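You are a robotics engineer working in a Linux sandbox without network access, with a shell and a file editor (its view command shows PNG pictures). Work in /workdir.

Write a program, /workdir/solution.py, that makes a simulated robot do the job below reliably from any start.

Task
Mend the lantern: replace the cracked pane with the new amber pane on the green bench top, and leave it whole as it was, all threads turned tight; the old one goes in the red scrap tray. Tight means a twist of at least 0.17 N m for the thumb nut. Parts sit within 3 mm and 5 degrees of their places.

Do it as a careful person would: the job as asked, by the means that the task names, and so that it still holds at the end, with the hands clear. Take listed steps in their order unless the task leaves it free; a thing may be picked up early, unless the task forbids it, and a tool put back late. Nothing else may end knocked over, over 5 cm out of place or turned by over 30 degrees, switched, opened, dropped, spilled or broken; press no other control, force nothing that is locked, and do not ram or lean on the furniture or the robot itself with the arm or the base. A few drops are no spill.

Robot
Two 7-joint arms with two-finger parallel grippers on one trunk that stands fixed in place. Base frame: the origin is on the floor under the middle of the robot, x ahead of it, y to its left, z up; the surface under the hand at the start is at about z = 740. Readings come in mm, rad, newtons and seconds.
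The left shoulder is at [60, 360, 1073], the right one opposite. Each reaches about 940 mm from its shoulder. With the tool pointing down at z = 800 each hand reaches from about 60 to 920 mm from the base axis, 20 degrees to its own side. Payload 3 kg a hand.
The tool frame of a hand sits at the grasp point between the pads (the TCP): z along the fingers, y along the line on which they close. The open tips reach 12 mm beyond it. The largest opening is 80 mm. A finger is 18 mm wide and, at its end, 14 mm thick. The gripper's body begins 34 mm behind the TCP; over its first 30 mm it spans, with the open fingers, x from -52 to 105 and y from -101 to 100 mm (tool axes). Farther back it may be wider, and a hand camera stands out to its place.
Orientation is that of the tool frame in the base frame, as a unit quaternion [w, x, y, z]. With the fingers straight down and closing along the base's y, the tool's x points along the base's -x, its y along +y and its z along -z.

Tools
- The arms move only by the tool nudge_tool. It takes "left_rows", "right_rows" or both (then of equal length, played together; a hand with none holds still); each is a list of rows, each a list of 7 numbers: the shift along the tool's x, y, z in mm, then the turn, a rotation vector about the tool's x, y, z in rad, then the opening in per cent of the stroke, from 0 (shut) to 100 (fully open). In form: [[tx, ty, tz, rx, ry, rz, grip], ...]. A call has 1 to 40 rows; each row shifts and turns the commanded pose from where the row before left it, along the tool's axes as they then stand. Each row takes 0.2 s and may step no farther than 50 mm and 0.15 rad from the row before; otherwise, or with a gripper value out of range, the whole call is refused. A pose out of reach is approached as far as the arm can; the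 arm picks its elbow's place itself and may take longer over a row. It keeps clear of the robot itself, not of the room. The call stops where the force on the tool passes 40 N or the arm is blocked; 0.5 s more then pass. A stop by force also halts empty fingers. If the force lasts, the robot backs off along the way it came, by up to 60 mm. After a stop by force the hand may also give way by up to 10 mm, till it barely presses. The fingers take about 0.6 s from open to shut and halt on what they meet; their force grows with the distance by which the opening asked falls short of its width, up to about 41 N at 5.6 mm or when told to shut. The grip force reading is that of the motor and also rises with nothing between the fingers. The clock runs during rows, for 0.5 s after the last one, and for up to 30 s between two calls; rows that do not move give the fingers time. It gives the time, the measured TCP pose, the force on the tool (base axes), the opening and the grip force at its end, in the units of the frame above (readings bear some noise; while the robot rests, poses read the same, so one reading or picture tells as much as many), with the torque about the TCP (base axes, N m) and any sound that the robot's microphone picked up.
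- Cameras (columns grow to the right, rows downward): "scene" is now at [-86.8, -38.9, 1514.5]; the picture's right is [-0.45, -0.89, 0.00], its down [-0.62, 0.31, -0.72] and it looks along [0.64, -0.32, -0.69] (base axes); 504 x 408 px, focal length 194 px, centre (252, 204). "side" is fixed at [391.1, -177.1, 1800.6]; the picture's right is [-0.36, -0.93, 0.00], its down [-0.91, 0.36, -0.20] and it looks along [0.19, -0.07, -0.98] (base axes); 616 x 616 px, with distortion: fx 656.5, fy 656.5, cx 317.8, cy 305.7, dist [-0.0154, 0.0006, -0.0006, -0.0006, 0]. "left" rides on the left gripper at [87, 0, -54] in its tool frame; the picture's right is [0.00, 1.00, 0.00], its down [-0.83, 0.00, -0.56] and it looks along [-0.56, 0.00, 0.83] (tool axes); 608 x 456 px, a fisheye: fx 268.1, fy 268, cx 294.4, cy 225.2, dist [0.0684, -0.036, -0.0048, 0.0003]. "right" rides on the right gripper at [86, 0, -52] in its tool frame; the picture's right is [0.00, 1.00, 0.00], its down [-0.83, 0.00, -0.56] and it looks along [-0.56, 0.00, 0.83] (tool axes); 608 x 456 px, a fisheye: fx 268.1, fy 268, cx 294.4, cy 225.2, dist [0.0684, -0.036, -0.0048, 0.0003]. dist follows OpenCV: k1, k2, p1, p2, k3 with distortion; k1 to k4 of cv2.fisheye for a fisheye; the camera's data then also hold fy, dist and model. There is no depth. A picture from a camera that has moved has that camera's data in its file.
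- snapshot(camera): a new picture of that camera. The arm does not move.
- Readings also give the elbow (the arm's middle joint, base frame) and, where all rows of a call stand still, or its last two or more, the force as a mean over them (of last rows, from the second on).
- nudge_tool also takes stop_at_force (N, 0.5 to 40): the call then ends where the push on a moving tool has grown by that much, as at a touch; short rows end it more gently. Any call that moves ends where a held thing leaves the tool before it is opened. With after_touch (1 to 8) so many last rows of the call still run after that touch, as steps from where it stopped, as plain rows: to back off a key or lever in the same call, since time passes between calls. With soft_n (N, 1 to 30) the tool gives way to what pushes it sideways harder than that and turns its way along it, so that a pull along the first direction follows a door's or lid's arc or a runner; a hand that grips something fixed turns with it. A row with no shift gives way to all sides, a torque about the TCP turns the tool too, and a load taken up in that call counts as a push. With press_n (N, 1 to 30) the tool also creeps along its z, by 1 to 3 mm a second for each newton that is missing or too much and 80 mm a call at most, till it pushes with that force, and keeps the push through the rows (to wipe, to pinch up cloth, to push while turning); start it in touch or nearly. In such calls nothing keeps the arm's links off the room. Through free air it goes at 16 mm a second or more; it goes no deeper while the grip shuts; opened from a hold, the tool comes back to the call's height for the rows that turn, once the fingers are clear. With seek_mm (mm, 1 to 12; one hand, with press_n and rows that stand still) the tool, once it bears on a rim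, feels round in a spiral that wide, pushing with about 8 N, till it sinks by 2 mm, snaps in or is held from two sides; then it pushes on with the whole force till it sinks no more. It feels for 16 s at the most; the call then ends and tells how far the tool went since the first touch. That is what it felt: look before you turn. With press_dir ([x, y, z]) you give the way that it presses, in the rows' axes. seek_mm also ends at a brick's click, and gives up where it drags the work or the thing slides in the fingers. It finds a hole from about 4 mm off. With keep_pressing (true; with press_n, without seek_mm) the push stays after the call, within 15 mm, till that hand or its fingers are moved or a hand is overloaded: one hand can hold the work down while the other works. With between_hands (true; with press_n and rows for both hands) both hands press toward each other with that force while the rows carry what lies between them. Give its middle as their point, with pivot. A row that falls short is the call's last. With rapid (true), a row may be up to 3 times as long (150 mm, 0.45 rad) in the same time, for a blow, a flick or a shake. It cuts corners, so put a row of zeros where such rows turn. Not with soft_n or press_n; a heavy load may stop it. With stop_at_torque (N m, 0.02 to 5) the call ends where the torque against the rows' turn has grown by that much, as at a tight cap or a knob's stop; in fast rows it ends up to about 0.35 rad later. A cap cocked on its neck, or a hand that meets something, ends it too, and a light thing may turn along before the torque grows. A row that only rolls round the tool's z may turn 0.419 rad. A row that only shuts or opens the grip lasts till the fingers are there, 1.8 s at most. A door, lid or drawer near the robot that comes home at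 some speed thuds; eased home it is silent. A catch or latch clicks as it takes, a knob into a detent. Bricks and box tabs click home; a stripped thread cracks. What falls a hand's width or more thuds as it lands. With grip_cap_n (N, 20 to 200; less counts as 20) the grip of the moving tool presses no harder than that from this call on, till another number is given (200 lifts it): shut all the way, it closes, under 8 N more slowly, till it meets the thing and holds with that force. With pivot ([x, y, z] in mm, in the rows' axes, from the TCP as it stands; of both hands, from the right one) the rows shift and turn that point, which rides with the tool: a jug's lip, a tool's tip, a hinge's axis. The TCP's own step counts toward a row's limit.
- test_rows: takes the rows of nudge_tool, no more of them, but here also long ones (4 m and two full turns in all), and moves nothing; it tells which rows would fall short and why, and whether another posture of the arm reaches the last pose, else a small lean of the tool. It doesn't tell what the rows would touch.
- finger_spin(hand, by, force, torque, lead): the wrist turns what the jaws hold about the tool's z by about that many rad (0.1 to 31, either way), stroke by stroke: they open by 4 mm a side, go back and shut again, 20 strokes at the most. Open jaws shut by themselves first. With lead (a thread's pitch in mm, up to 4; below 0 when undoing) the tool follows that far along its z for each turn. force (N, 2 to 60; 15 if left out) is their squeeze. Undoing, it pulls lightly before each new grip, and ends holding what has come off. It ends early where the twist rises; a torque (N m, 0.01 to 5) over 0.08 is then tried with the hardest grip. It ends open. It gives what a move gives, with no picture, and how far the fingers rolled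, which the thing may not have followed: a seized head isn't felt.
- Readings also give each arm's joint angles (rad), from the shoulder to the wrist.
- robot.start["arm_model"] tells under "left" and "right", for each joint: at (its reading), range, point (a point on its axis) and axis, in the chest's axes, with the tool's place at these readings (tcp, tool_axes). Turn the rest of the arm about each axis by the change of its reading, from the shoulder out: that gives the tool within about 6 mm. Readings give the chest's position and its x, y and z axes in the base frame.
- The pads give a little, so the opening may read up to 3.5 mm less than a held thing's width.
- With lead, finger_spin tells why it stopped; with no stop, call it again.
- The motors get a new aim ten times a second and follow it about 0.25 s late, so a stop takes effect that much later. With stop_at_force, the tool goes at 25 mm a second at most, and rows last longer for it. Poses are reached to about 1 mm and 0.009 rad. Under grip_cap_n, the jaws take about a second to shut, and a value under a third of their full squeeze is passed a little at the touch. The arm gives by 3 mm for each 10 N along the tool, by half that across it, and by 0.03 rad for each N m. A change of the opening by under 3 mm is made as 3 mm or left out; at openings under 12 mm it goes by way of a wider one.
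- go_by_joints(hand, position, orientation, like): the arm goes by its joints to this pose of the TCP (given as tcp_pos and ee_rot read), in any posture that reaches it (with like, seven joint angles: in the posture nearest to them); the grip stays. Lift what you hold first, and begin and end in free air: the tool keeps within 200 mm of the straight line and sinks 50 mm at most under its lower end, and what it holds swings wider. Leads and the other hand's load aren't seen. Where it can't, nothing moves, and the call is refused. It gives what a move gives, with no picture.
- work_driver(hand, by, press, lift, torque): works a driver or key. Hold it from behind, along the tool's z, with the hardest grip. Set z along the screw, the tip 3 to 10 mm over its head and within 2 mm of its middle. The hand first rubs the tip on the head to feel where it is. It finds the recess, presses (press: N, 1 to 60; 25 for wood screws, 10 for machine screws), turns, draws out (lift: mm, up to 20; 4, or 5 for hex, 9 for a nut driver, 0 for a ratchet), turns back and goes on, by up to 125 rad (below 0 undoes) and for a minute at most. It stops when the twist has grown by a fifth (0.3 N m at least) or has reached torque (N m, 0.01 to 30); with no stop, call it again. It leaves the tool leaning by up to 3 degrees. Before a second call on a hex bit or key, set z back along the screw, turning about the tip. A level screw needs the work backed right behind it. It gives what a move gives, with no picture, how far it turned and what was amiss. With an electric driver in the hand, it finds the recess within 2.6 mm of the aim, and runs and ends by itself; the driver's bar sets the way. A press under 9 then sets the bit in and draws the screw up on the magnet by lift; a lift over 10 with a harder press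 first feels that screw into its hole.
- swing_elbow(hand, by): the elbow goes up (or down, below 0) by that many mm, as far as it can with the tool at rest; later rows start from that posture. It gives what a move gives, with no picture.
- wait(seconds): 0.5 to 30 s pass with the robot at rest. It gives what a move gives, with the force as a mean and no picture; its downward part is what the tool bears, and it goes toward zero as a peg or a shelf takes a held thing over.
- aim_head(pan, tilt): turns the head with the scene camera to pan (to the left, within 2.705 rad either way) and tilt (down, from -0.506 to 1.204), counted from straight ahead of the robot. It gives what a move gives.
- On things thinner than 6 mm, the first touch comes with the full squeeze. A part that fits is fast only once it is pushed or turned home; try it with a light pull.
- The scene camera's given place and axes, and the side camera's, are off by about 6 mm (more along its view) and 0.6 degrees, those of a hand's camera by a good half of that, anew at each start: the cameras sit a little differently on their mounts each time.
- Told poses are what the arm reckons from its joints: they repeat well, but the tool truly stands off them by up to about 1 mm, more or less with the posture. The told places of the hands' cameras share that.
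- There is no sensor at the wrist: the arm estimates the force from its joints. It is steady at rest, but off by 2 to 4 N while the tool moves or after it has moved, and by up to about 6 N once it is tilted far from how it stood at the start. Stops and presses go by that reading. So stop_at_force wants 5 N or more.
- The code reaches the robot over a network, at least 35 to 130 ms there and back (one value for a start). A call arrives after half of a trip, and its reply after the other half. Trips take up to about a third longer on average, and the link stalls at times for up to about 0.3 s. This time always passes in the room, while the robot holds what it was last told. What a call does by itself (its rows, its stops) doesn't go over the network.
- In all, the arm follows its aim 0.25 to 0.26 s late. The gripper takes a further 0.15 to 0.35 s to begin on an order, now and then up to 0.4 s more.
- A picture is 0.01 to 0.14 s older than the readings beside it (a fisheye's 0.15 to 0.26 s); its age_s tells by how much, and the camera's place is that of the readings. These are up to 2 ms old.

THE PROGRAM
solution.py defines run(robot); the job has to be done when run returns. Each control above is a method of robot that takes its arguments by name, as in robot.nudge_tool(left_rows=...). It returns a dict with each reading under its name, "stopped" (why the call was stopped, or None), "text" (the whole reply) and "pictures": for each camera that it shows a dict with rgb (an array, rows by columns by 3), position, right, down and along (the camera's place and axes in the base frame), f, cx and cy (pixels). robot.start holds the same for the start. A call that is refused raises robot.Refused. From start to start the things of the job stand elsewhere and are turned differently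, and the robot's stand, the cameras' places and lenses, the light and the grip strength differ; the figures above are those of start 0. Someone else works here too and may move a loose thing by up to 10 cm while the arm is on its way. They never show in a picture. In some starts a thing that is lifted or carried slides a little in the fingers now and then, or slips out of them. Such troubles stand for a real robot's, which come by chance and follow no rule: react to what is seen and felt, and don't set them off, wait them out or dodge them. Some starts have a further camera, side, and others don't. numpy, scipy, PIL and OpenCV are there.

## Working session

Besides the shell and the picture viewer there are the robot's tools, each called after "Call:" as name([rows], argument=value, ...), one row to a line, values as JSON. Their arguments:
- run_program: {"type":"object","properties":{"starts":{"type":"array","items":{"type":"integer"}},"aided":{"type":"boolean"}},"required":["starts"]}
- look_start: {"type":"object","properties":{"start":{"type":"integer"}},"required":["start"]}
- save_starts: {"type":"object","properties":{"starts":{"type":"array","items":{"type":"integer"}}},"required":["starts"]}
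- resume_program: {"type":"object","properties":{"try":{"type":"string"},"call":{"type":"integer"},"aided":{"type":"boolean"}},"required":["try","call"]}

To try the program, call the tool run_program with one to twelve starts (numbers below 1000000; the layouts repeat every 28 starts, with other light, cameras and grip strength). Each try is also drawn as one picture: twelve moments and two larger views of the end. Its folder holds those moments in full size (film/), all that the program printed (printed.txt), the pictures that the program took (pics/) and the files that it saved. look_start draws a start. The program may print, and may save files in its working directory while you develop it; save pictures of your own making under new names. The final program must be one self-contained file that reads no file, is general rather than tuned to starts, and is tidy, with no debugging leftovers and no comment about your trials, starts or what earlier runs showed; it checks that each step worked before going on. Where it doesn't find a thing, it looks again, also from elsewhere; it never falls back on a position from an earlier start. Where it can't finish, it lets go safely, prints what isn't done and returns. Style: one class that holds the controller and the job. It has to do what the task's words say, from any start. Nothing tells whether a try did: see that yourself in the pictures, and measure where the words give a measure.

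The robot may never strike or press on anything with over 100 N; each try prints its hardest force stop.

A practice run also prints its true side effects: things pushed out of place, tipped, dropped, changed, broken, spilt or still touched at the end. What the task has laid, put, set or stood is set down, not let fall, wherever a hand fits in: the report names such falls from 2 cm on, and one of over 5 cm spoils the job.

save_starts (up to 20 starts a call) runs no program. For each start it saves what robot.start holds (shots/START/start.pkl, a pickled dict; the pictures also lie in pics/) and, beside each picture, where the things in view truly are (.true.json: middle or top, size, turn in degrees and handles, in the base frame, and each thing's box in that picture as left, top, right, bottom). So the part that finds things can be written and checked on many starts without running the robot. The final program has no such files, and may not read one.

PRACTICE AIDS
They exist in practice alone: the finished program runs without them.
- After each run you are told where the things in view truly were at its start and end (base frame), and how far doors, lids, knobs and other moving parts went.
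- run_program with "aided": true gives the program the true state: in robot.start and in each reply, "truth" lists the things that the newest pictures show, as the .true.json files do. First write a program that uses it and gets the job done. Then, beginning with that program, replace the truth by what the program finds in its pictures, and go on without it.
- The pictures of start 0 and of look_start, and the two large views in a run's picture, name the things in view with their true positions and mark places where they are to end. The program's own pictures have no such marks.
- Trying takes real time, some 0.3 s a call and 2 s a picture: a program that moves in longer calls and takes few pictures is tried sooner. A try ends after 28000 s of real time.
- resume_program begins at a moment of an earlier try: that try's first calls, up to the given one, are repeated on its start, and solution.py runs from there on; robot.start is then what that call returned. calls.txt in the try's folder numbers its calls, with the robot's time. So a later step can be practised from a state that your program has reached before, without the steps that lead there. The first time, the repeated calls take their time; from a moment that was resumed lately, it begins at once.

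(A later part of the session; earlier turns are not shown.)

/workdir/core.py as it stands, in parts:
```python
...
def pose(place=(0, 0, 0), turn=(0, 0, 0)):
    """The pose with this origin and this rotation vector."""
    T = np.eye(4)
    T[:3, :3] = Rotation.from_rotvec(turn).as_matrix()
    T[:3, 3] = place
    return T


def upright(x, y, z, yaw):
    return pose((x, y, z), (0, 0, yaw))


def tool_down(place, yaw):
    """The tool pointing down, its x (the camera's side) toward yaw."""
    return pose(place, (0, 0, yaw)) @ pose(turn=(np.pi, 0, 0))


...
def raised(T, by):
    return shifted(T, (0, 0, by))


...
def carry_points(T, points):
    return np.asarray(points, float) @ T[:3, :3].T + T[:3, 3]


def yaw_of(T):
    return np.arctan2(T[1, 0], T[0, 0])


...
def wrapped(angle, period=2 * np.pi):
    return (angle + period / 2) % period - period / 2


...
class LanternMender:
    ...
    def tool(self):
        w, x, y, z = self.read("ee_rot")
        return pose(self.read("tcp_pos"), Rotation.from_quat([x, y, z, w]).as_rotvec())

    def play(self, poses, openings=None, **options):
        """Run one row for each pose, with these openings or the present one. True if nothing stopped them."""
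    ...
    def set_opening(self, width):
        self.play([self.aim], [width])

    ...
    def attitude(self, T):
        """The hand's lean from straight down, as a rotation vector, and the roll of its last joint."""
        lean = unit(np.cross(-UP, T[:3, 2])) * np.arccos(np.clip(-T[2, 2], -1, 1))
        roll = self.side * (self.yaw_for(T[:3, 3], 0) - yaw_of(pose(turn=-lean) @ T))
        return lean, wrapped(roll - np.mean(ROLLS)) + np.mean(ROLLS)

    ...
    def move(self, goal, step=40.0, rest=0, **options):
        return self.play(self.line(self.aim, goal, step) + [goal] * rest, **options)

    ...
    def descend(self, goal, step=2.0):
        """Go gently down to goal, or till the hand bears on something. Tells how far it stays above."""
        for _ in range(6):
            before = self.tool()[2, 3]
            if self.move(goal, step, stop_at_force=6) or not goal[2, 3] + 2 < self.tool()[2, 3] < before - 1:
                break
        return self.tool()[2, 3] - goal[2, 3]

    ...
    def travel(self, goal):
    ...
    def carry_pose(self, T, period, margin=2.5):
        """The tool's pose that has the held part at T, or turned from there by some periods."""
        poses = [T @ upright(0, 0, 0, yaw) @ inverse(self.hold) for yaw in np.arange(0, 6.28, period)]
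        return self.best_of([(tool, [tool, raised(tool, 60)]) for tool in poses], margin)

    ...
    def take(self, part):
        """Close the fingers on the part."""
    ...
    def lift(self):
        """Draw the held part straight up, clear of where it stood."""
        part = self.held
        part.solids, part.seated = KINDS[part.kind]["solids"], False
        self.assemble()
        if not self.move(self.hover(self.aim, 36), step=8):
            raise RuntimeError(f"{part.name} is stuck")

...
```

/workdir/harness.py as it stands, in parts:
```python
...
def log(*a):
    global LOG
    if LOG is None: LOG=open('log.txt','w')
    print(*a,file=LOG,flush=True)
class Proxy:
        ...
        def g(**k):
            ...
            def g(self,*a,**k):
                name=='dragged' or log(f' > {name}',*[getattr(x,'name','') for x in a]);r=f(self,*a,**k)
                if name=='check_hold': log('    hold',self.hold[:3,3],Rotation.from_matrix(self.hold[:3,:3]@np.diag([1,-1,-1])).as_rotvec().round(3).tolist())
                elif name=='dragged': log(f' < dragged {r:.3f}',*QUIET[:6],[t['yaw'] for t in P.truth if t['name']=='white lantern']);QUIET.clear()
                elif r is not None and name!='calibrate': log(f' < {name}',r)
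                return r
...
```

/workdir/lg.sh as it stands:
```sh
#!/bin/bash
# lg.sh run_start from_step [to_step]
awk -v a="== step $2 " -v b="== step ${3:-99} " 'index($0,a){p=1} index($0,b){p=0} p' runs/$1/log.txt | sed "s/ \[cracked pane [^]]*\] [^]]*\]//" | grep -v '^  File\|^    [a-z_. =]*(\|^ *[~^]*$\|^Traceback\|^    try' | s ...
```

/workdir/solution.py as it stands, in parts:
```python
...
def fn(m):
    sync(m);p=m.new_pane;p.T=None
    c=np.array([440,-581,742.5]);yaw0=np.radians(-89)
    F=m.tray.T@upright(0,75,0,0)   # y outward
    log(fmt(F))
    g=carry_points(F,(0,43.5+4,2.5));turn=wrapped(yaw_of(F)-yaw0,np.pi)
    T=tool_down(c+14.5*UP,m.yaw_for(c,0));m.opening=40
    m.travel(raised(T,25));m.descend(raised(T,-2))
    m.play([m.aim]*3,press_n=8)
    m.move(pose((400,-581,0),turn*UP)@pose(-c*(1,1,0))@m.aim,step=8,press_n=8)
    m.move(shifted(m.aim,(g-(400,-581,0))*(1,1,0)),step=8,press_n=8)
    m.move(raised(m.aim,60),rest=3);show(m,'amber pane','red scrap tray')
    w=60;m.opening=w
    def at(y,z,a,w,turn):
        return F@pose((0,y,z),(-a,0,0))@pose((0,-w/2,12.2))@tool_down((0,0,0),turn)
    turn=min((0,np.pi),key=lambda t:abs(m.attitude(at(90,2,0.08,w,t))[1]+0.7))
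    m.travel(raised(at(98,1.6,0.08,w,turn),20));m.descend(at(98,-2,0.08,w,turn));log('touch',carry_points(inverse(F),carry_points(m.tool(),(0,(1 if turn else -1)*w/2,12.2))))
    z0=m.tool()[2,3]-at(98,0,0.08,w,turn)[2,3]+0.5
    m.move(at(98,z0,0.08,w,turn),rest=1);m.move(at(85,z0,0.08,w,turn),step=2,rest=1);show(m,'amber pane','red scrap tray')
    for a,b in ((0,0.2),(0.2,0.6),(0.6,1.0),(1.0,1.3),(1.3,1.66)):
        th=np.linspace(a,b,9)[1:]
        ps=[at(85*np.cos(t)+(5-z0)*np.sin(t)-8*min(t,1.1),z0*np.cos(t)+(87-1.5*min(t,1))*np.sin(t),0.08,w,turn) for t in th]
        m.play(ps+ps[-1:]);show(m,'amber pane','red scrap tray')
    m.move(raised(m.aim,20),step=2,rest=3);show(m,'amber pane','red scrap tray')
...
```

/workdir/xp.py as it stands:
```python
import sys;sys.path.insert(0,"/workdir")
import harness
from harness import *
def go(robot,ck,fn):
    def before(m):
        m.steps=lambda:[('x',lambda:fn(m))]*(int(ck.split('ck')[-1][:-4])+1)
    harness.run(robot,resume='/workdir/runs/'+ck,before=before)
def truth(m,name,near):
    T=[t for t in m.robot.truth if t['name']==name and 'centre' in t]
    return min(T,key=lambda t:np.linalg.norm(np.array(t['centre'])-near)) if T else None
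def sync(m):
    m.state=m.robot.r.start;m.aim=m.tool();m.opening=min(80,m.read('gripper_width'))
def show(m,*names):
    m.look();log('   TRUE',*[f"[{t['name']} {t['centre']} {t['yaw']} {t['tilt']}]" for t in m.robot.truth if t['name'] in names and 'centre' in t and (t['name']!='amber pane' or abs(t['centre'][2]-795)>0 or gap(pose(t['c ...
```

Call:
resume_program(try="036_start7", call=160, aided=true)

```text
start 7: the program ran to its end; ended at 407 s after 25 calls; force stops 0; side effects: scrap tray was pushed out of place; picture: runs/037_start7/film.png
truly, at the start (base frame, mm): white lantern middle [422.0, -163.0, 807.0], turned -131.0 degrees; amber pane middle [461.0, -197.0, 795.0], turned -131.0 degrees; amber pane middle [456.0, -124.0, 795.0], turned -41.0 degrees; amber pane middle [387.0, -202.0, 795.0], turned -41.0 degrees; amber pane middle [520.0, -505.0, 791.0], turned -90.0 degrees; lantern frame middle [422.0, -163.0, 847.0], turned -131.0 degrees; lantern roof middle [422.0, -163.0, 878.0], turned -131.0 degrees; thumb nut middle [417.0, -89.0, 871.0], turned -131.0 degrees; thumb nut middle [426.0, -236.0, 871.0], turned -131.0 degrees; cracked pane middle [382.0, -129.0, 795.0], turned -131.0 degrees; red scrap tray top [392.0, -396.0, 744.0], turned 174.0 degrees; leaflet middle [686.0, -42.0, 885.0], turned -93.0 degrees; red scrap tray middle [392.0, -396.0, 752.0], turned 174.0 degrees
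truly, at the end (base frame, mm): white lantern middle [463.0, 5.0, 807.0], turned -117.0 degrees; amber pane middle [509.0, -20.0, 795.0], turned -117.0 degrees; amber pane middle [487.0, 50.0, 795.0], turned -27.0 degrees; amber pane middle [439.0, -42.0, 795.0], turned -27.0 degrees; amber pane middle [411.0, -280.0, 742.0], turned -32.0 degrees; lantern frame middle [606.0, -363.0, 747.0], turned -120.0 degrees; lantern roof middle [523.0, 122.0, 764.0], turned 153.0 degrees; thumb nut middle [526.0, -266.0, 751.0], turned 41.0 degrees; thumb nut middle [318.0, -75.0, 751.0], turned -126.0 degrees; cracked pane middle [432.0, -142.0, 746.0], turned 153.0 degrees; red scrap tray top [427.0, -150.0, 744.0], turned 153.0 degrees; red scrap tray middle [427.0, -150.0, 752.0], turned 153.0 degrees; leaflet middle [686.0, -42.0, 885.0], turned -93.0 degrees
The lantern is mended.
```

```bash
cd /workdir; W=220 ./lg.sh 037_start7 6 | grep -v snap
```

```text
== step 6 x call 147 t 361 real 0 cpu 0
(399.7,-321.9,740.0 -5.9)
  #148 [365] 15  p[440.2, -581.1, 782.6] F[-0.3, 0.1, 2.1] Mz0.13 w39.6 q7 0.44
  #149 [368] 14 SF p[439.8, -581.6, 757.1] F[-0.4, -1.2, 3.0] Mz0.14 w39.6 q7 0.503 row 14: force
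  #150 [370] 2 SF p[439.9, -581.6, 757.1] F[-0.6, -1.2, 2.7] Mz0.14 w39.6 q7 0.503 row 2: force
  #151 [371] 3 {'press_n': 8} p[440.0, -581.6, 757.0] F[-2.0, -0.7, 8.3] Mz0.15 w39.6 q7 0.503
  #152 [374] 11 {'press_n': 8} p[401.1, -580.9, 757.4] F[3.3, -0.2, 5.1] Mz0.01 w39.6 q7 -0.764
  #153 [382] 39 {'press_n': 8} p[406.4, -278.7, 757.5] F[-2.4, -4.3, 6.5] Mz0.06 w39.3 q7 0.194
  #154 [384] 5  p[406.5, -277.2, 815.7] F[0.6, -0.1, 1.7] Mz0.19 w39.6 q7 -0.227
   TRUE [amber pane [507.0, -24.0, 795.0] -118.0 0] [amber pane [486.0, 47.0, 795.0] -28.0 0] [amber pane [437.0, -45.0, 795.0] -28.0 0] [amber pane [412.0, -275.0, 742.0] -36.0 90] [red scrap tray [427.0, -142.0, 752.0]
  #156 [387] 12  p[408.8, -255.6, 779.4] F[-2.7, -3.2, 14.9] Mz0.08 w59.1 q7 1.108
  #157 [388] 13 SF p[408.8, -255.8, 779.6] F[-1.4, -1.9, 10.2] Mz0.23 w59.1 q7 1.108 row 3: force
touch [ 2.57 95.81 25.46]
  #158 [389] 2  p[407.3, -253.5, 780.7] F[1.7, -2.9, 8.4] Mz-0.05 w59.1 q7 1.11
  #159 [391] 8  p[405.3, -265.1, 780.6] F[0.9, 2.9, 7.0] Mz-0.01 w59.8 q7 1.086
   TRUE [amber pane [509.0, -20.0, 795.0] -117.0 0] [amber pane [487.0, 50.0, 795.0] -27.0 0] [amber pane [439.0, -42.0, 795.0] -27.0 0] [amber pane [411.0, -279.0, 742.0] -33.0 90] [red scrap tray [427.0, -150.0, 752.0]
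  #161 [394] 9  p[405.0, -273.1, 796.9] F[0.9, 0.3, 1.4] Mz0.05 w59.6 q7 0.962
   TRUE [amber pane [509.0, -20.0, 795.0] -117.0 0] [amber pane [487.0, 50.0, 795.0] -27.0 0] [amber pane [439.0, -42.0, 795.0] -27.0 0] [amber pane [411.0, -280.0, 742.0] -32.0 90] [red scrap tray [427.0, -150.0, 752.0]
  #163 [396] 9  p[402.7, -296.6, 824.9] F[0.2, 0.2, 0.9] Mz-0.01 w59.6 q7 0.648
   TRUE [amber pane [509.0, -20.0, 795.0] -117.0 0] [amber pane [487.0, 50.0, 795.0] -27.0 0] [amber pane [439.0, -42.0, 795.0] -27.0 0] [amber pane [411.0, -280.0, 742.0] -32.0 90] [red scrap tray [427.0, -150.0, 752.0]
  #165 [399] 9  p[399.3, -329.2, 841.6] F[-0.2, 1.9, 0.7] Mz0.18 w59.6 q7 0.372
   TRUE [amber pane [509.0, -20.0, 795.0] -117.0 0] [amber pane [487.0, 50.0, 795.0] -27.0 0] [amber pane [439.0, -42.0, 795.0] -27.0 0] [amber pane [411.0, -280.0, 742.0] -32.0 90] [red scrap tray [427.0, -150.0, 752.0]
  #167 [401] 9  p[396.8, -355.1, 845.1] F[-0.9, 1.6, 2.0] Mz0.06 w59.6 q7 0.274
   TRUE [amber pane [509.0, -20.0, 795.0] -117.0 0] [amber pane [487.0, 50.0, 795.0] -27.0 0] [amber pane [439.0, -42.0, 795.0] -27.0 0] [amber pane [411.0, -280.0, 742.0] -32.0 90] [red scrap tray [427.0, -150.0, 752.0]
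  #169 [404] 9  p[393.5, -386.1, 839.5] F[0.0, -0.6, 1.6] Mz0.05 w59.6 q7 0.237
   TRUE [amber pane [509.0, -20.0, 795.0] -117.0 0] [amber pane [487.0, 50.0, 795.0] -27.0 0] [amber pane [439.0, -42.0, 795.0] -27.0 0] [amber pane [411.0, -280.0, 742.0] -32.0 90] [red scrap tray [427.0, -150.0, 752.0]
  #171 [407] 14  p[393.3, -386.1, 859.4] F[0.4, 0.0, -0.4] Mz-0.06 w59.6 q7 0.115
   TRUE [amber pane [509.0, -20.0, 795.0] -117.0 0] [amber pane [487.0, 50.0, 795.0] -27.0 0] [amber pane [439.0, -42.0, 795.0] -27.0 0] [amber pane [411.0, -280.0, 742.0] -32.0 90] [red scrap tray [427.0, -150.0, 752.0]
== end call 172 t 407 real 35 cpu 1
```

```bash
cd /workdir; sed -i 's/upright(0,75,0,0)/upright(0,-75,0,np.pi)/' solution.py
```

```text
(no output)
```

Call:
resume_program(try="036_start7", call=160, aided=true)

```text
start 7: the program ran to its end; ended at 404 s after 26 calls; force stops 0; side effects: none; picture: runs/038_start7/film.png
truly, at the start (base frame, mm): white lantern middle [422.0, -163.0, 807.0], turned -131.0 degrees; amber pane middle [461.0, -197.0, 795.0], turned -131.0 degrees; amber pane middle [456.0, -124.0, 795.0], turned -41.0 degrees; amber pane middle [387.0, -202.0, 795.0], turned -41.0 degrees; amber pane middle [520.0, -505.0, 791.0], turned -90.0 degrees; lantern frame middle [422.0, -163.0, 847.0], turned -131.0 degrees; lantern roof middle [422.0, -163.0, 878.0], turned -131.0 degrees; thumb nut middle [417.0, -89.0, 871.0], turned -131.0 degrees; thumb nut middle [426.0, -236.0, 871.0], turned -131.0 degrees; cracked pane middle [382.0, -129.0, 795.0], turned -131.0 degrees; red scrap tray top [392.0, -396.0, 744.0], turned 174.0 degrees; leaflet middle [686.0, -42.0, 885.0], turned -93.0 degrees; red scrap tray middle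 [392.0, -396.0, 752.0], turned 174.0 degrees
truly, at the end (base frame, mm): white lantern middle [421.0, -162.0, 807.0], turned -131.0 degrees; amber pane middle [461.0, -197.0, 795.0], turned -131.0 degrees; amber pane middle [456.0, -123.0, 795.0], turned -41.0 degrees; amber pane middle [387.0, -202.0, 795.0], turned -41.0 degrees; amber pane middle [388.0, -508.0, 742.0], turned -30.0 degrees; lantern frame middle [606.0, -363.0, 747.0], turned -120.0 degrees; lantern roof middle [493.0, 22.0, 764.0], turned 135.0 degrees; thumb nut middle [526.0, -266.0, 751.0], turned 41.0 degrees; thumb nut middle [318.0, -75.0, 751.0], turned -126.0 degrees; cracked pane middle [393.0, -366.0, 746.0], turned 171.0 degrees; red scrap tray top [391.0, -375.0, 744.0], turned 170.0 degrees; red scrap tray middle [391.0, -375.0, 752.0], turned 170.0 degrees
The lantern is mended.
```

```bash
cd /workdir; W=220 ./lg.sh 038_start7 6 | grep -v snap
```

```text
== step 6 x call 147 t 361 real 0 cpu 0
(384.2,-471.1,740.0 174.1)
  #148 [365] 15  p[439.1, -581.2, 782.3] F[-0.1, 0.3, 1.9] Mz0.13 w39.6 q7 0.459
  #149 [368] 14 SF p[439.8, -581.8, 757.2] F[-0.7, -1.0, 3.8] Mz0.04 w39.6 q7 0.522 row 14: force
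  #150 [369] 2 SF p[440.6, -580.8, 757.2] F[-1.7, -1.7, 6.9] Mz0.09 w39.8 q7 0.51
  #151 [371] 3 {'press_n': 8} p[440.6, -580.8, 757.2] F[-2.4, -1.6, 7.7] Mz0.09 w39.8 q7 0.51
  #152 [373] 11 {'press_n': 8} p[401.0, -581.1, 757.3] F[1.7, -0.4, 8.0] Mz0.11 w39.6 q7 -0.766
  #153 [376] 9 {'press_n': 8} p[380.5, -519.3, 757.3] F[0.3, -4.7, 6.6] Mz-0.01 w39.8 q7 -0.539
  #154 [378] 5  p[379.8, -519.0, 814.3] F[0.7, 1.3, 1.1] Mz0.08 w39.6 q7 -0.974
   TRUE [amber pane [387.0, -514.0, 742.0] -34.0 90] [red scrap tray [391.0, -380.0, 752.0] 171.0 0]
  #156 [381] 12  p[378.0, -539.9, 776.6] F[0.6, 0.8, 2.2] Mz0.02 w59.6 q7 -0.087
  #157 [384] 12 SF p[377.7, -540.1, 755.8] F[0.8, -0.2, 2.6] Mz0.18 w59.6 q7 -0.016 row 12: force
  #158 [385] 2 SF p[377.7, -540.0, 756.0] F[0.7, 0.6, 2.0] Mz0.14 w59.6 q7 -0.016 row 2: force
touch [-0.7  98.17  1.5 ]
  #159 [386] 2  p[376.8, -539.5, 755.8] F[1.3, 0.2, 1.9] Mz0.09 w59.6 q7 -0.017
  #160 [388] 8  p[378.7, -527.2, 756.2] F[1.1, -0.9, 0.9] Mz0.1 w59.6 q7 0.002
   TRUE [amber pane [388.0, -508.0, 742.0] -30.0 90] [red scrap tray [391.0, -375.0, 752.0] 170.0 0]
  #162 [391] 9  p[378.7, -524.9, 773.3] F[0.0, 0.5, 0.0] Mz-0.1 w59.6 q7 -0.052
   TRUE [amber pane [388.0, -508.0, 742.0] -30.0 90] [red scrap tray [391.0, -375.0, 752.0] 170.0 0]
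  #164 [393] 9  p[380.0, -509.8, 804.5] F[-0.2, -1.2, 0.5] Mz-0.2 w59.6 q7 -0.178
   TRUE [amber pane [388.0, -508.0, 742.0] -30.0 90] [red scrap tray [391.0, -375.0, 752.0] 170.0 0]
  #166 [396] 9  p[383.2, -483.2, 827.5] F[-0.3, -1.5, 0.4] Mz-0.13 w59.6 q7 -0.414
   TRUE [amber pane [388.0, -508.0, 742.0] -30.0 90] [red scrap tray [391.0, -375.0, 752.0] 170.0 0]
  #168 [398] 9  p[385.6, -459.8, 837.6] F[-0.2, -0.4, 1.0] Mz0.05 w59.6 q7 -0.661
   TRUE [amber pane [388.0, -508.0, 742.0] -30.0 90] [red scrap tray [391.0, -375.0, 752.0] 170.0 0]
  #170 [400] 9  p[389.0, -429.5, 840.3] F[-0.3, -0.9, 2.5] Mz-0.07 w59.6 q7 -0.648
   TRUE [amber pane [388.0, -508.0, 742.0] -30.0 90] [red scrap tray [391.0, -375.0, 752.0] 170.0 0]
  #172 [404] 14  p[388.9, -430.7, 859.8] F[0.5, -1.6, 0.8] Mz-0.2 w59.6 q7 -0.724
   TRUE [amber pane [388.0, -508.0, 742.0] -30.0 90] [red scrap tray [391.0, -375.0, 752.0] 170.0 0]
== end call 173 t 404 real 28 cpu 1
```

```bash
cd /workdir; cat > solution.py <<'E'
import sys;sys.path.insert(0,"/workdir")
from xp import *
def drag(m,c,yaw0,g,yaw1):
    c=np.array(c,float);turn=wrapped(yaw1-yaw0,np.pi)
    T=tool_down(c+14.5*UP,min(yaw0+QUARTERS,key=lambda y:abs(m.attitude(tool_down(c,y+turn/2))[1]+0.7)));m.opening=56
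    m.travel(raised(T,25));m.descend(raised(T,-2))
    m.play([m.aim]*3,press_n=8)
    m.move(pose((*g[:2],0),turn*UP)@pose(-c*(1,1,0))@m.aim,step=8,press_n=8)
    m.move(raised(m.aim,60),rest=3);show(m,'amber pane','red scrap tray')
    t=truth(m,'amber pane',g);return t['centre'],np.radians(t['yaw'])
def fn(m):
    sync(m);p=m.new_pane;p.T=None
    c=np.array([440,-581,742.5]);yaw0=np.radians(-89)
    F=m.tray.T@upright(0,-75,0,np.pi)   # y outward
    c,yaw0=drag(m,c,yaw0,carry_points(F,(0,80,2.5)),yaw_of(F))
    c,yaw0=drag(m,c,yaw0,carry_points(F,(0,43.5+3,2.5)),yaw_of(F))
    w=60;m.opening=w
    def at(y,z,a,w,turn):
        return F@pose((0,y,z),(-a,0,0))@pose((0,-w/2,12.2))@tool_down((0,0,0),turn)
    turn=min((0,np.pi),key=lambda t:abs(m.attitude(at(90,2,0.08,w,t))[1]+0.7))
    m.travel(raised(at(98,1.6,0.08,w,turn),20));m.descend(at(98,-2,0.08,w,turn))
    z0=m.tool()[2,3]-at(98,0,0.08,w,turn)[2,3]+0.5
    m.move(at(98,z0,0.08,w,turn),rest=1);m.move(at(85,z0,0.08,w,turn),step=2,rest=1);show(m,'amber pane','red scrap tray')
    for a,b in ((0,0.2),(0.2,0.6),(0.6,1.0),(1.0,1.3),(1.3,1.66)):
        th=np.linspace(a,b,9)[1:]
        ps=[at(85*np.cos(t)+(5-z0)*np.sin(t)-8*min(t,1.1),z0*np.cos(t)+(87-1.5*min(t,1))*np.sin(t),0.08,w,turn) for t in th]
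        m.play(ps+ps[-1:]);show(m,'amber pane','red scrap tray')
    m.move(raised(m.aim,20),step=2,rest=3);show(m,'amber pane','red scrap tray')
def run(robot): go(robot,'035_start7/ck6.pkl',fn)
E
```

```text
(no output)
```

Call:
resume_program(try="036_start7", call=160, aided=true)

```text
start 7: the program ran to its end; ended at 414 s after 32 calls; force stops 0; side effects: none; picture: runs/039_start7/film.png
truly, at the start (base frame, mm): white lantern middle [422.0, -163.0, 807.0], turned -131.0 degrees; amber pane middle [461.0, -197.0, 795.0], turned -131.0 degrees; amber pane middle [456.0, -124.0, 795.0], turned -41.0 degrees; amber pane middle [387.0, -202.0, 795.0], turned -41.0 degrees; amber pane middle [520.0, -505.0, 791.0], turned -90.0 degrees; lantern frame middle [422.0, -163.0, 847.0], turned -131.0 degrees; lantern roof middle [422.0, -163.0, 878.0], turned -131.0 degrees; thumb nut middle [417.0, -89.0, 871.0], turned -131.0 degrees; thumb nut middle [426.0, -236.0, 871.0], turned -131.0 degrees; cracked pane middle [382.0, -129.0, 795.0], turned -131.0 degrees; red scrap tray top [392.0, -396.0, 744.0], turned 174.0 degrees; leaflet middle [686.0, -42.0, 885.0], turned -93.0 degrees; red scrap tray middle [392.0, -396.0, 752.0], turned 174.0 degrees
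truly, at the end (base frame, mm): white lantern middle [421.0, -162.0, 807.0], turned -131.0 degrees; amber pane middle [461.0, -197.0, 795.0], turned -131.0 degrees; amber pane middle [456.0, -123.0, 795.0], turned -41.0 degrees; amber pane middle [387.0, -202.0, 795.0], turned -41.0 degrees; amber pane middle [381.0, -511.0, 742.0], turned -6.0 degrees; lantern frame middle [606.0, -363.0, 747.0], turned -120.0 degrees; lantern roof middle [493.0, 22.0, 764.0], turned 135.0 degrees; thumb nut middle [526.0, -266.0, 751.0], turned 41.0 degrees; thumb nut middle [318.0, -75.0, 751.0], turned -126.0 degrees; cracked pane middle [394.0, -383.0, 746.0], turned 174.0 degrees; red scrap tray top [392.0, -393.0, 744.0], turned 174.0 degrees; red scrap tray middle [392.0, -393.0, 752.0], turned 174.0 degrees
The lantern is mended.
```

```bash
cd /workdir; W=220 ./lg.sh 039_start7 6 | grep -v snap
```

```text
== step 6 x call 147 t 361 real 0 cpu 0
  #148 [366] 19  p[439.3, -581.7, 782.4] F[-0.1, 1.5, 2.2] Mz0.04 w55.7 q7 -0.084
  #149 [369] 14 SF p[439.9, -581.5, 757.2] F[0.5, -1.2, 3.5] Mz0.23 w55.7 q7 -0.019 row 14: force
  #150 [370] 2 SF p[440.0, -581.4, 757.1] F[0.8, -0.9, 2.9] Mz0.3 w55.7 q7 -0.026 row 2: force
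  #151 [372] 3 {'press_n': 8} p[440.1, -581.5, 757.0] F[-0.6, -0.3, 8.3] Mz0.3 w55.4 q7 -0.026
  #152 [374] 11 {'press_n': 8} p[376.8, -551.1, 757.1] F[1.1, -0.7, 8.4] Mz-0.02 w55.4 q7 -1.19
  #153 [376] 5  p[375.8, -551.0, 815.8] F[0.1, -1.1, 0.5] Mz0.0 w55.7 q7 -1.576
   TRUE [amber pane [380.0, -546.0, 742.0] -14.0 90] [red scrap tray [392.0, -396.0, 752.0] 174.0 0]
  #155 [380] 17  p[379.6, -546.4, 783.3] F[-0.6, 0.8, 3.2] Mz0.17 w55.7 q7 0.119
  #156 [384] 14 SF p[379.2, -546.5, 757.3] F[0.5, -0.4, 2.9] Mz0.18 w55.7 q7 0.222 row 14: force
  #157 [385] 2 SF p[379.7, -546.0, 757.3] F[1.0, 0.0, 1.1] Mz0.02 w55.7 q7 0.229 row 2: force
  #158 [386] 3 {'press_n': 8} p[379.8, -546.3, 757.1] F[0.3, 0.2, 8.2] Mz0.08 w55.4 q7 0.223
  #159 [387] 4 {'press_n': 8} p[379.4, -518.0, 757.1] F[0.2, -2.3, 7.2] Mz-0.03 w55.7 q7 0.201
  #160 [389] 5  p[379.3, -517.8, 815.2] F[-0.2, 1.4, 2.3] Mz-0.09 w55.7 q7 -0.159
   TRUE [amber pane [380.0, -518.0, 742.0] -5.0 90] [red scrap tray [392.0, -396.0, 752.0] 174.0 0]
  #162 [391] 6  p[376.7, -539.9, 776.5] F[-0.5, 0.6, 1.6] Mz0.09 w59.6 q7 -0.166
  #163 [394] 12 SF p[377.4, -540.0, 756.0] F[0.4, 0.3, 3.8] Mz0.09 w59.6 q7 -0.124 row 12: force
  #164 [395] 2 SF p[377.3, -540.3, 755.8] F[1.3, 0.6, 2.9] Mz0.12 w59.6 q7 -0.119 row 2: force
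  #165 [396] 2  p[376.4, -539.9, 755.8] F[1.7, 0.3, 2.8] Mz0.0 w59.6 q7 -0.12
  #166 [398] 8  p[378.2, -525.8, 756.5] F[0.1, -1.6, 2.4] Mz-0.02 w59.6 q7 -0.087
   TRUE [amber pane [381.0, -511.0, 742.0] -6.0 90] [red scrap tray [392.0, -393.0, 752.0] 174.0 0]
  #168 [401] 9  p[378.5, -523.6, 773.6] F[-0.2, -0.3, 1.1] Mz-0.16 w59.6 q7 -0.133
   TRUE [amber pane [381.0, -511.0, 742.0] -6.0 90] [red scrap tray [392.0, -393.0, 752.0] 174.0 0]
  #170 [403] 9  p[380.1, -509.1, 804.4] F[-0.1, -2.0, 0.3] Mz0.01 w59.6 q7 -0.253
   TRUE [amber pane [381.0, -511.0, 742.0] -6.0 90] [red scrap tray [392.0, -393.0, 752.0] 174.0 0]
  #172 [406] 9  p[382.7, -481.9, 827.3] F[0.5, -1.4, 1.1] Mz0.06 w59.6 q7 -0.461
   TRUE [amber pane [381.0, -511.0, 742.0] -6.0 90] [red scrap tray [392.0, -393.0, 752.0] 174.0 0]
  #174 [408] 9  p[385.0, -458.2, 837.7] F[0.3, -1.2, 1.6] Mz0.06 w59.6 q7 -0.559
   TRUE [amber pane [381.0, -511.0, 742.0] -6.0 90] [red scrap tray [392.0, -393.0, 752.0] 174.0 0]
  #176 [411] 9  p[388.1, -428.4, 840.3] F[-0.2, -1.5, 1.0] Mz0.09 w59.6 q7 -0.538
   TRUE [amber pane [381.0, -511.0, 742.0] -6.0 90] [red scrap tray [392.0, -393.0, 752.0] 174.0 0]
  #178 [414] 14  p[388.2, -429.2, 860.3] F[-0.3, 1.1, 0.3] Mz0.02 w59.6 q7 -0.621
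   TRUE [amber pane [381.0, -511.0, 742.0] -6.0 90] [red scrap tray [392.0, -393.0, 752.0] 174.0 0]
== end call 179 t 414 real 36 cpu 1
```

```bash
cd /workdir; cat > solution.py <<'E'
import sys;sys.path.insert(0,"/workdir")
from xp import *
def fn(m):
    sync(m);p=m.new_pane;p.T=None
    m.move(raised(m.aim,30));show(m,'amber pane','red scrap tray')
    for a,w,fwd,closed in ((0.08,60,8,0),(0.0,0,8,1),(-0.15,0,8,1)):
        t=truth(m,'amber pane',(381,-511,742))
        F=upright(*t['centre'][:2],BENCH,np.radians(t['yaw'])+np.pi)@pose((0,-43.5,0))
        m.opening=w
        def at(y,z,turn):
            return F@pose((0,y,z),(-a,0,0))@pose((0,14 if closed else -w/2,12.2))@tool_down((0,0,0),turn)
        turn=min((0,np.pi),key=lambda t:abs(m.attitude(at(90,2,t))[1]+0.7))
        m.move(raised(at(95,1.6,turn),40),rest=2);m.move(raised(at(95,1.6,turn),15),rest=2);m.descend(at(95,-2,turn))
        z0=m.tool()[2,3]-at(95,0,turn)[2,3]+0.4;log('z0',z0)
        m.move(at(95,z0,turn),rest=1);m.move(at(86,z0,turn),step=2,rest=1);show(m,'amber pane','red scrap tray')
        m.move(at(86-fwd,z0+8,turn),step=1.5,rest=1);show(m,'amber pane','red scrap tray')
        m.move(at(95,z0+8,turn),step=3,rest=1);m.move(raised(m.aim,40));show(m,'amber pane','red scrap tray')
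def run(robot): go(robot,'035_start7/ck6.pkl',fn)
E
```

```text
(no output)
```

Call:
resume_program(try="039_start7", call=182, aided=true)

```text
start 7: the program ran to its end; ended at 446 s after 37 calls; force stops 0; side effects: none; picture: runs/040_start7/film.png
truly, at the start (base frame, mm): white lantern middle [422.0, -163.0, 807.0], turned -131.0 degrees; amber pane middle [461.0, -197.0, 795.0], turned -131.0 degrees; amber pane middle [456.0, -124.0, 795.0], turned -41.0 degrees; amber pane middle [387.0, -202.0, 795.0], turned -41.0 degrees; amber pane middle [520.0, -505.0, 791.0], turned -90.0 degrees; lantern frame middle [422.0, -163.0, 847.0], turned -131.0 degrees; lantern roof middle [422.0, -163.0, 878.0], turned -131.0 degrees; thumb nut middle [417.0, -89.0, 871.0], turned -131.0 degrees; thumb nut middle [426.0, -236.0, 871.0], turned -131.0 degrees; cracked pane middle [382.0, -129.0, 795.0], turned -131.0 degrees; red scrap tray top [392.0, -396.0, 744.0], turned 174.0 degrees; leaflet middle [686.0, -42.0, 885.0], turned -93.0 degrees; red scrap tray middle [392.0, -396.0, 752.0], turned 174.0 degrees
truly, at the end (base frame, mm): white lantern middle [421.0, -162.0, 807.0], turned -131.0 degrees; amber pane middle [461.0, -197.0, 795.0], turned -131.0 degrees; amber pane middle [456.0, -123.0, 795.0], turned -41.0 degrees; amber pane middle [387.0, -202.0, 795.0], turned -41.0 degrees; amber pane middle [383.0, -495.0, 742.0], turned -6.0 degrees; lantern frame middle [606.0, -363.0, 747.0], turned -120.0 degrees; lantern roof middle [493.0, 22.0, 764.0], turned 135.0 degrees; thumb nut middle [526.0, -266.0, 751.0], turned 41.0 degrees; thumb nut middle [318.0, -75.0, 751.0], turned -126.0 degrees; cracked pane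 middle [395.0, -368.0, 746.0], turned 175.0 degrees; red scrap tray top [394.0, -377.0, 744.0], turned 174.0 degrees; red scrap tray middle [394.0, -377.0, 752.0], turned 174.0 degrees; mold half middle [377.0, -960.0, 763.0], turned -88.0 degrees; mold half middle [309.0, -959.0, 763.0], turned -96.0 degrees
The lantern is mended.
```

```bash
cd /workdir; W=220 ./lg.sh 040_start7 6 | grep -v snap
```

```text
== step 6 x call 147 t 401 real 0 cpu 0
  #148 [402] 1  p[378.3, -523.2, 804.3] F[1.2, -0.7, 2.0] Mz0.02 w59.6 q7 -0.278
   TRUE [amber pane [381.0, -511.0, 742.0] -6.0 90] [red scrap tray [392.0, -393.0, 752.0] 174.0 0]
  #150 [403] 3  p[378.6, -533.2, 796.2] F[0.2, -0.8, 2.8] Mz0.1 w59.6 q7 -0.241
  #151 [404] 3  p[378.9, -533.3, 771.4] F[0.1, -0.6, 1.8] Mz0.03 w59.6 q7 -0.134
  #152 [407] 10 SF p[378.6, -533.1, 755.8] F[0.8, 0.0, 1.5] Mz0.11 w59.6 q7 -0.091 row 10: force
  #153 [408] 2 SF p[378.6, -533.2, 755.8] F[0.8, 0.1, 1.6] Mz0.07 w59.6 q7 -0.086 row 2: force
z0 1.6415783640328754
  #154 [409] 2  p[379.1, -532.9, 756.1] F[-0.5, -0.2, 1.6] Mz0.19 w59.6 q7 -0.108
  #155 [411] 6  p[380.0, -524.2, 756.1] F[-0.3, -1.9, 0.8] Mz0.02 w59.6 q7 -0.086
   TRUE [amber pane [382.0, -509.0, 742.0] -6.0 90] [red scrap tray [393.0, -391.0, 752.0] 174.0 0]
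  #157 [413] 9  p[380.6, -516.1, 763.9] F[0.2, -0.7, 1.9] Mz0.09 w59.6 q7 -0.087
   TRUE [amber pane [382.0, -503.0, 742.0] -6.0 90] [red scrap tray [393.0, -385.0, 752.0] 174.0 0]
  #159 [415] 7  p[379.0, -533.3, 763.5] F[-0.5, 3.0, 1.5] Mz0.15 w59.6 q7 -0.133
  #160 [416] 2  p[379.2, -533.1, 804.2] F[0.0, -0.1, 1.2] Mz-0.05 w59.6 q7 -0.3
   TRUE [amber pane [382.0, -503.0, 742.0] -6.0 90] [red scrap tray [393.0, -385.0, 752.0] 174.0 0]
  #162 [418] 3  p[376.3, -567.5, 793.2] F[-1.1, 1.4, 0.5] Mz0.05 w0.0 q7 -0.14
  #163 [419] 3  p[375.6, -567.4, 767.8] F[-1.6, -0.3, 2.0] Mz0.28 w0.0 q7 -0.028
  #164 [422] 10 SF p[375.6, -567.5, 752.5] F[-0.2, -1.1, 3.0] Mz0.2 w0.0 q7 0.023 row 10: force
  #165 [423] 2 SF p[375.4, -567.5, 752.4] F[-1.6, 1.1, 4.0] Mz0.26 w0.0 q7 0.049 row 2: force
z0 0.5999999999999318
  #166 [424] 2  p[375.5, -567.5, 752.4] F[-0.8, 0.7, 3.3] Mz0.2 w0.0 q7 0.04
  #167 [426] 6  p[376.8, -559.5, 752.2] F[-0.1, -1.1, 0.7] Mz-0.02 w0.0 q7 0.065
   TRUE [amber pane [382.0, -503.0, 742.0] -6.0 90] [red scrap tray [393.0, -385.0, 752.0] 174.0 0]
  #169 [428] 9  p[376.9, -551.2, 760.8] F[0.5, 0.4, 0.0] Mz0.0 w0.0 q7 0.061
   TRUE [amber pane [383.0, -499.0, 742.0] -6.0 90] [red scrap tray [393.0, -381.0, 752.0] 174.0 0]
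  #171 [431] 7  p[375.3, -568.1, 760.8] F[-0.6, 0.1, 1.5] Mz-0.06 w0.0 q7 0.007
  #172 [432] 2  p[375.8, -568.4, 800.8] F[0.4, 0.4, 0.8] Mz0.03 w0.0 q7 -0.171
   TRUE [amber pane [383.0, -499.0, 742.0] -6.0 90] [red scrap tray [393.0, -381.0, 752.0] 174.0 0]
  #174 [433] 4  p[377.2, -562.6, 795.5] F[0.4, 0.4, 3.3] Mz0.06 w0.0 q7 0.309
  #175 [434] 3  p[376.7, -562.3, 770.8] F[-0.4, -0.5, 2.0] Mz0.15 w0.0 q7 0.471
  #176 [437] 10 SF p[376.6, -562.2, 754.1] F[-0.1, 0.4, 3.0] Mz0.08 w0.0 q7 0.572 row 10: force
z0 0.344858994549918
  #177 [438] 2  p[376.6, -562.2, 754.1] F[-0.2, -0.7, 2.8] Mz0.09 w0.0 q7 0.604
  #178 [440] 6  p[377.0, -552.7, 754.3] F[-0.2, -1.5, 0.9] Mz0.01 w0.0 q7 0.639
   TRUE [amber pane [382.0, -498.0, 742.0] -6.0 90] [red scrap tray [394.0, -380.0, 752.0] 174.0 0]
  #180 [442] 9  p[377.7, -545.6, 762.4] F[-0.2, -0.5, 0.2] Mz-0.04 w0.0 q7 0.609
   TRUE [amber pane [383.0, -495.0, 742.0] -6.0 90] [red scrap tray [394.0, -377.0, 752.0] 174.0 0]
  #182 [444] 7  p[376.8, -562.4, 762.9] F[0.4, 2.9, 1.6] Mz0.12 w0.0 q7 0.543
  #183 [445] 2  p[376.0, -562.0, 801.8] F[0.8, 1.2, 0.6] Mz-0.02 w0.0 q7 0.276
   TRUE [amber pane [383.0, -495.0, 742.0] -6.0 90] [red scrap tray [394.0, -377.0, 752.0] 174.0 0]
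== end call 184 t 445 real 28 cpu 1
```

```bash
cd /workdir; cat >> xp.py <<'E'
def drag(m,c,yaw0,g,yaw1):
    c=np.array(c,float);turn=wrapped(yaw1-yaw0,np.pi)
    T=tool_down(c+14.5*UP,min(yaw0+QUARTERS,key=lambda y:abs(m.attitude(tool_down(c,y+turn/2))[1]+0.7)));m.opening=56
    m.travel(raised(T,25));m.descend(raised(T,-2))
    m.play([m.aim]*3,press_n=8)
    m.move(pose((*g[:2],0),turn*UP)@pose(-c*(1,1,0))@m.aim,step=8,press_n=8)
    m.move(raised(m.aim,60),rest=3);show(m,'amber pane')
    t=truth(m,'amber pane',g);return t['centre'],np.radians(t['yaw'])
def drop_at(m,T):
    p=m.held
    m.travel(m.carry_pose(T,np.pi));m.move(m.aim@pose(turn=(0.15,0,0)),rest=2)
    m.held=None;p.T=None;m.set_opening(40);m.move(raised(m.aim,60),rest=5);show(m,'amber pane')
    t=truth(m,'amber pane',T[:3,3]);return t['centre'],np.radians(t['yaw'])
def pivot(m,F,name,slide,w=60,a=0.08):
    m.opening=w
    def at(y,z,turn):
        return F@pose((0,y,z),(-a,0,0))@pose((0,-w/2,12.2))@tool_down((0,0,0),turn)
    turn=min((0,np.pi),key=lambda t:abs(m.attitude(at(90,2,t))[1]+0.7))
    m.travel(raised(at(98,1.6,turn),20));m.descend(at(98,-2,turn))
    z0=m.tool()[2,3]-at(98,0,turn)[2,3]+0.4
    m.move(at(98,z0,turn),rest=1);m.move(at(85,z0,turn),step=2,rest=1);show(m,'amber pane',name)
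    for b,c in ((0,0.2),(0.2,0.6),(0.6,1.0),(1.0,1.3),(1.3,1.66)):
        th=np.linspace(b,c,9)[1:]
        ps=[at(85*np.cos(t)+(5-z0)*np.sin(t)-slide*min(t,1.1),z0*np.cos(t)+(87-1.5*min(t,1))*np.sin(t),turn) for t in th]
        m.play(ps+ps[-1:]);show(m,'amber pane',name)
    m.move(raised(m.aim,20),step=2,rest=3);show(m,'amber pane',name)
E
cat > solution.py <<'E'
import sys;sys.path.insert(0,"/workdir")
from xp import *
def fn(m):
    p=m.new_pane;m.take(p);m.lift()
    F=min((m.roof.T@upright(0,0,0,q)@pose((0,64,0)) for q in QUARTERS),key=lambda F:np.linalg.norm(F[:2,3]-(448,67)))
    c,y=drop_at(m,F@pose((0,75,12),(0,0,np.pi/2)))
    c,y=drag(m,c,y,carry_points(F,(0,70,2.5)),yaw_of(F))
    c,y=drag(m,c,y,carry_points(F,(0,46,2.5)),yaw_of(F))
    pivot(m,F,'lantern roof',14)
def run(robot): go(robot,'035_start7/ck6.pkl',fn)
E
```

```text
(no output)
```

Call:
resume_program(try="035_start7", call=147, aided=true)

```text
start 7: the program ran to its end; ended at 416 s after 42 calls; force stops 0; side effects: none; picture: runs/041_start7/film.png
truly, at the start (base frame, mm): white lantern middle [422.0, -163.0, 807.0], turned -131.0 degrees; amber pane middle [461.0, -197.0, 795.0], turned -131.0 degrees; amber pane middle [456.0, -124.0, 795.0], turned -41.0 degrees; amber pane middle [387.0, -202.0, 795.0], turned -41.0 degrees; amber pane middle [520.0, -505.0, 791.0], turned -90.0 degrees; lantern frame middle [422.0, -163.0, 847.0], turned -131.0 degrees; lantern roof middle [422.0, -163.0, 878.0], turned -131.0 degrees; thumb nut middle [417.0, -89.0, 871.0], turned -131.0 degrees; thumb nut middle [426.0, -236.0, 871.0], turned -131.0 degrees; cracked pane middle [382.0, -129.0, 795.0], turned -131.0 degrees; red scrap tray top [392.0, -396.0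, 744.0], turned 174.0 degrees; leaflet middle [686.0, -42.0, 885.0], turned -93.0 degrees; red scrap tray middle [392.0, -396.0, 752.0], turned 174.0 degrees
truly, at the end (base frame, mm): white lantern middle [421.0, -162.0, 807.0], turned -131.0 degrees; amber pane middle [461.0, -197.0, 795.0], turned -131.0 degrees; amber pane middle [456.0, -123.0, 795.0], turned -41.0 degrees; amber pane middle [387.0, -202.0, 795.0], turned -41.0 degrees; amber pane middle [420.0, 97.0, 742.0], turned 45.0 degrees; lantern frame middle [606.0, -363.0, 747.0], turned -120.0 degrees; lantern roof middle [495.0, 20.0, 764.0], turned 135.0 degrees; thumb nut middle [526.0, -266.0, 751.0], turned 41.0 degrees; thumb nut middle [318.0, -75.0, 751.0], turned -126.0 degrees; cracked pane middle [394.0, -386.0, 746.0], turned 174.0 degrees; red scrap tray top [392.0, -396.0, 744.0], turned 174.0 degrees; leaflet middle [686.0, -42.0, 885.0], turned -93.0 degrees
The lantern is mended.
```

```bash
cd /workdir; W=170 ./lg.sh 041_start7 6 | grep -v snap | tail -32
```

```text
   TRUE [amber pane [371.0, 96.0, 742.0] 135.0 90]
  #160 [368] 7  p[370.5, 95.4, 781.8] F[-0.6, -0.3, 2.4] Mz0.09 w55.7 q7 -0.846
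  #161 [371] 14 SF p[370.7, 96.2, 757.0] F[0.7, -0.8, 7.8] Mz0.1 w55.4 q7 -0.817
  #162 [372] 3 {'press_n': 8} p[370.7, 96.2, 757.0] F[0.7, -0.8, 7.7] Mz0.09 w55.4 q7 -0.817
  #163 [376] 12 {'press_n': 8} p[398.3, 116.9, 757.2] F[-0.7, -1.8, 8.4] Mz0.08 w55.4 q7 0.503
  #164 [377] 5  p[398.0, 115.8, 813.9] F[1.0, 0.3, 1.1] Mz0.04 w55.7 q7 0.452
   TRUE [amber pane [398.0, 115.0, 742.0] 47.0 90]
  #166 [381] 16  p[397.8, 115.2, 781.8] F[0.4, 1.1, 3.5] Mz0.16 w55.7 q7 -0.946
  #167 [384] 14 SF p[398.0, 115.2, 757.3] F[-0.5, -1.1, 6.9] Mz0.16 w55.4 q7 -0.922
  #168 [386] 3 {'press_n': 8} p[398.0, 115.1, 757.3] F[0.0, -0.1, 7.2] Mz0.18 w55.4 q7 -0.923
  #169 [387] 3 {'press_n': 8} p[414.8, 101.5, 757.0] F[-2.7, 2.0, 6.1] Mz0.02 w55.7 q7 -0.929
  #170 [388] 5  p[414.7, 99.3, 814.5] F[0.7, 0.0, 1.8] Mz0.1 w55.7 q7 -0.988
   TRUE [amber pane [415.0, 102.0, 742.0] 44.0 90]
  #172 [392] 16  p[398.8, 115.2, 776.9] F[-1.0, 1.6, 3.4] Mz0.1 w59.6 q7 0.546
  #173 [396] 12 SF p[398.9, 116.2, 755.5] F[0.6, -0.2, 4.0] Mz0.14 w59.6 q7 0.565 row 12: force
  #174 [397] 2 SF p[399.0, 116.2, 755.3] F[0.3, 0.3, 3.3] Mz0.13 w59.6 q7 0.552 row 2: force
  #175 [398] 2  p[398.5, 115.5, 755.7] F[0.1, 1.6, 1.6] Mz-0.04 w59.6 q7 0.569
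  #176 [400] 8  p[407.8, 106.3, 756.0] F[-1.5, 1.8, 2.0] Mz0.05 w59.6 q7 0.546
   TRUE [amber pane [420.0, 97.0, 742.0] 45.0 90] [lantern roof [495.0, 20.0, 764.0] 135.0 0]
  #178 [403] 9  p[411.0, 103.6, 773.9] F[0.4, -1.2, 1.0] Mz0.07 w59.6 q7 0.525
   TRUE [amber pane [420.0, 97.0, 742.0] 45.0 90] [lantern roof [495.0, 20.0, 764.0] 135.0 0]
  #180 [405] 9  p[422.7, 91.5, 805.2] F[0.0, 0.3, -0.7] Mz-0.06 w59.6 q7 0.466
   TRUE [amber pane [420.0, 97.0, 742.0] 45.0 90] [lantern roof [495.0, 20.0, 764.0] 135.0 0]
  #182 [408] 9  p[442.9, 71.0, 827.8] F[-0.9, 0.8, 0.8] Mz0.04 w59.6 q7 0.391
   TRUE [amber pane [420.0, 97.0, 742.0] 45.0 90] [lantern roof [495.0, 20.0, 764.0] 135.0 0]
  #184 [410] 9  p[459.7, 53.7, 838.5] F[-1.7, 1.6, 0.4] Mz0.01 w59.6 q7 0.335
   TRUE [amber pane [420.0, 97.0, 742.0] 45.0 90] [lantern roof [495.0, 20.0, 764.0] 135.0 0]
  #186 [413] 9  p[480.5, 32.1, 841.6] F[-0.3, 1.0, 2.7] Mz-0.02 w59.6 q7 0.276
   TRUE [amber pane [420.0, 97.0, 742.0] 45.0 90] [lantern roof [495.0, 20.0, 764.0] 135.0 0]
  #188 [416] 14  p[479.7, 32.6, 860.9] F[-0.2, -0.2, 1.0] Mz0.05 w59.6 q7 0.257
   TRUE [amber pane [420.0, 97.0, 742.0] 45.0 90] [lantern roof [495.0, 20.0, 764.0] 135.0 0]
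== end call 189 t 416 real 64 cpu 2
```

```bash
cd /workdir; cat >> xp.py <<'E'
def starts(m,name,trials,near):
    for a,w,fwd,pre in trials:
        t=truth(m,'amber pane',near[:3,3])
        F=upright(*t['centre'][:2],BENCH,yaw_of(near)+wrapped(np.radians(t['yaw'])-yaw_of(near),np.pi))@pose((0,-43.5,0))
        m.opening=w
        def at(y,z,turn):
            return F@pose((0,y,z),(-a,0,0))@pose((0,-w/2 if w else 12,12.2))@tool_down((0,0,0),turn)
        turn=min((0,np.pi),key=lambda t:abs(m.attitude(at(90,2,t))[1]+0.7))
        m.move(raised(at(95,1.6,turn),40),rest=2);m.move(raised(at(95,1.6,turn),15),rest=2);m.descend(at(95,-2,turn))
        z0=m.tool()[2,3]-at(95,0,turn)[2,3]+0.3;log('z0',z0,a,w,fwd,pre)
        m.move(at(95,z0,turn),rest=1);m.move(at(87-pre,z0,turn),step=2,rest=1);show(m,'amber pane',name)
        m.move(at(87-pre-fwd,z0+8,turn),step=1.5,rest=1);show(m,'amber pane',name)
        m.move(at(87-pre-fwd,z0,turn),step=3,rest=1);m.move(at(95,z0+3,turn),step=3,rest=1);m.move(raised(m.aim,40));show(m,'amber pane',name)
E
cat > solution.py <<'E'
import sys;sys.path.insert(0,"/workdir")
from xp import *
def fn(m):
    sync(m);p=m.new_pane;p.T=None
    if m.aim[1,3]>0:
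        F=min((m.roof.T@upright(0,0,0,q)@pose((0,64,0)) for q in QUARTERS),key=lambda F:np.linalg.norm(F[:2,3]-(448,67)))
        m.move(raised(m.aim,30));show(m,'amber pane')
        starts(m,'lantern roof',[(0.08,60,8,2),(0,0,8,2)],F)
    else:
        F=min((m.rack.T@upright(0,0,-8,q)@pose((0,21.5,0)) for q in (0,np.pi)),key=lambda F:F[0,3])@pose((0,0,0))
        c,y=drag(m,(440,-581,742.5),np.radians(-89),np.array([452,-540,742]),np.radians(-90))
        starts(m,'x',[(0.08,60,0.5,4),(0,0,0.5,3)],F)
def run(robot): go(robot,'035_start7/ck6.pkl',fn)
E
grep -n "^[0-9]" runs/041_start7/calls.txt | sed -n '178,180p' | cut -c1-150
```

```text
178:178 402.7 s nudge_tool
179:179 402.8 s snapshot
180:180 405.2 s nudge_tool
```

Call:
resume_program(try="041_start7", call=179, aided=true)

```text
start 7: the program ran to its end; ended at 437 s after 28 calls; force stops 0; side effects: none; picture: runs/042_start7/film.png
truly, at the start (base frame, mm): white lantern middle [422.0, -163.0, 807.0], turned -131.0 degrees; amber pane middle [461.0, -197.0, 795.0], turned -131.0 degrees; amber pane middle [456.0, -124.0, 795.0], turned -41.0 degrees; amber pane middle [387.0, -202.0, 795.0], turned -41.0 degrees; amber pane middle [520.0, -505.0, 791.0], turned -90.0 degrees; lantern frame middle [422.0, -163.0, 847.0], turned -131.0 degrees; lantern roof middle [422.0, -163.0, 878.0], turned -131.0 degrees; thumb nut middle [417.0, -89.0, 871.0], turned -131.0 degrees; thumb nut middle [426.0, -236.0, 871.0], turned -131.0 degrees; cracked pane middle [382.0, -129.0, 795.0], turned -131.0 degrees; red scrap tray top [392.0, -396.0, 744.0], turned 174.0 degrees; leaflet middle [686.0, -42.0, 885.0], turned -93.0 degrees; red scrap tray middle [392.0, -396.0, 752.0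], turned 174.0 degrees
truly, at the end (base frame, mm): white lantern middle [421.0, -162.0, 807.0], turned -131.0 degrees; amber pane middle [461.0, -197.0, 795.0], turned -131.0 degrees; amber pane middle [456.0, -123.0, 795.0], turned -41.0 degrees; amber pane middle [387.0, -202.0, 795.0], turned -41.0 degrees; amber pane middle [404.0, 111.0, 742.0], turned 45.0 degrees; lantern frame middle [606.0, -363.0, 747.0], turned -120.0 degrees; lantern roof middle [500.0, 16.0, 764.0], turned 135.0 degrees; thumb nut middle [526.0, -266.0, 751.0], turned 41.0 degrees; thumb nut middle [318.0, -75.0, 751.0], turned -126.0 degrees; cracked pane middle [394.0, -386.0, 746.0], turned 174.0 degrees; red scrap tray top [392.0, -396.0, 744.0], turned 174.0 degrees; leaflet middle [686.0, -42.0, 885.0], turned -93.0 degrees
The lantern is mended.
```

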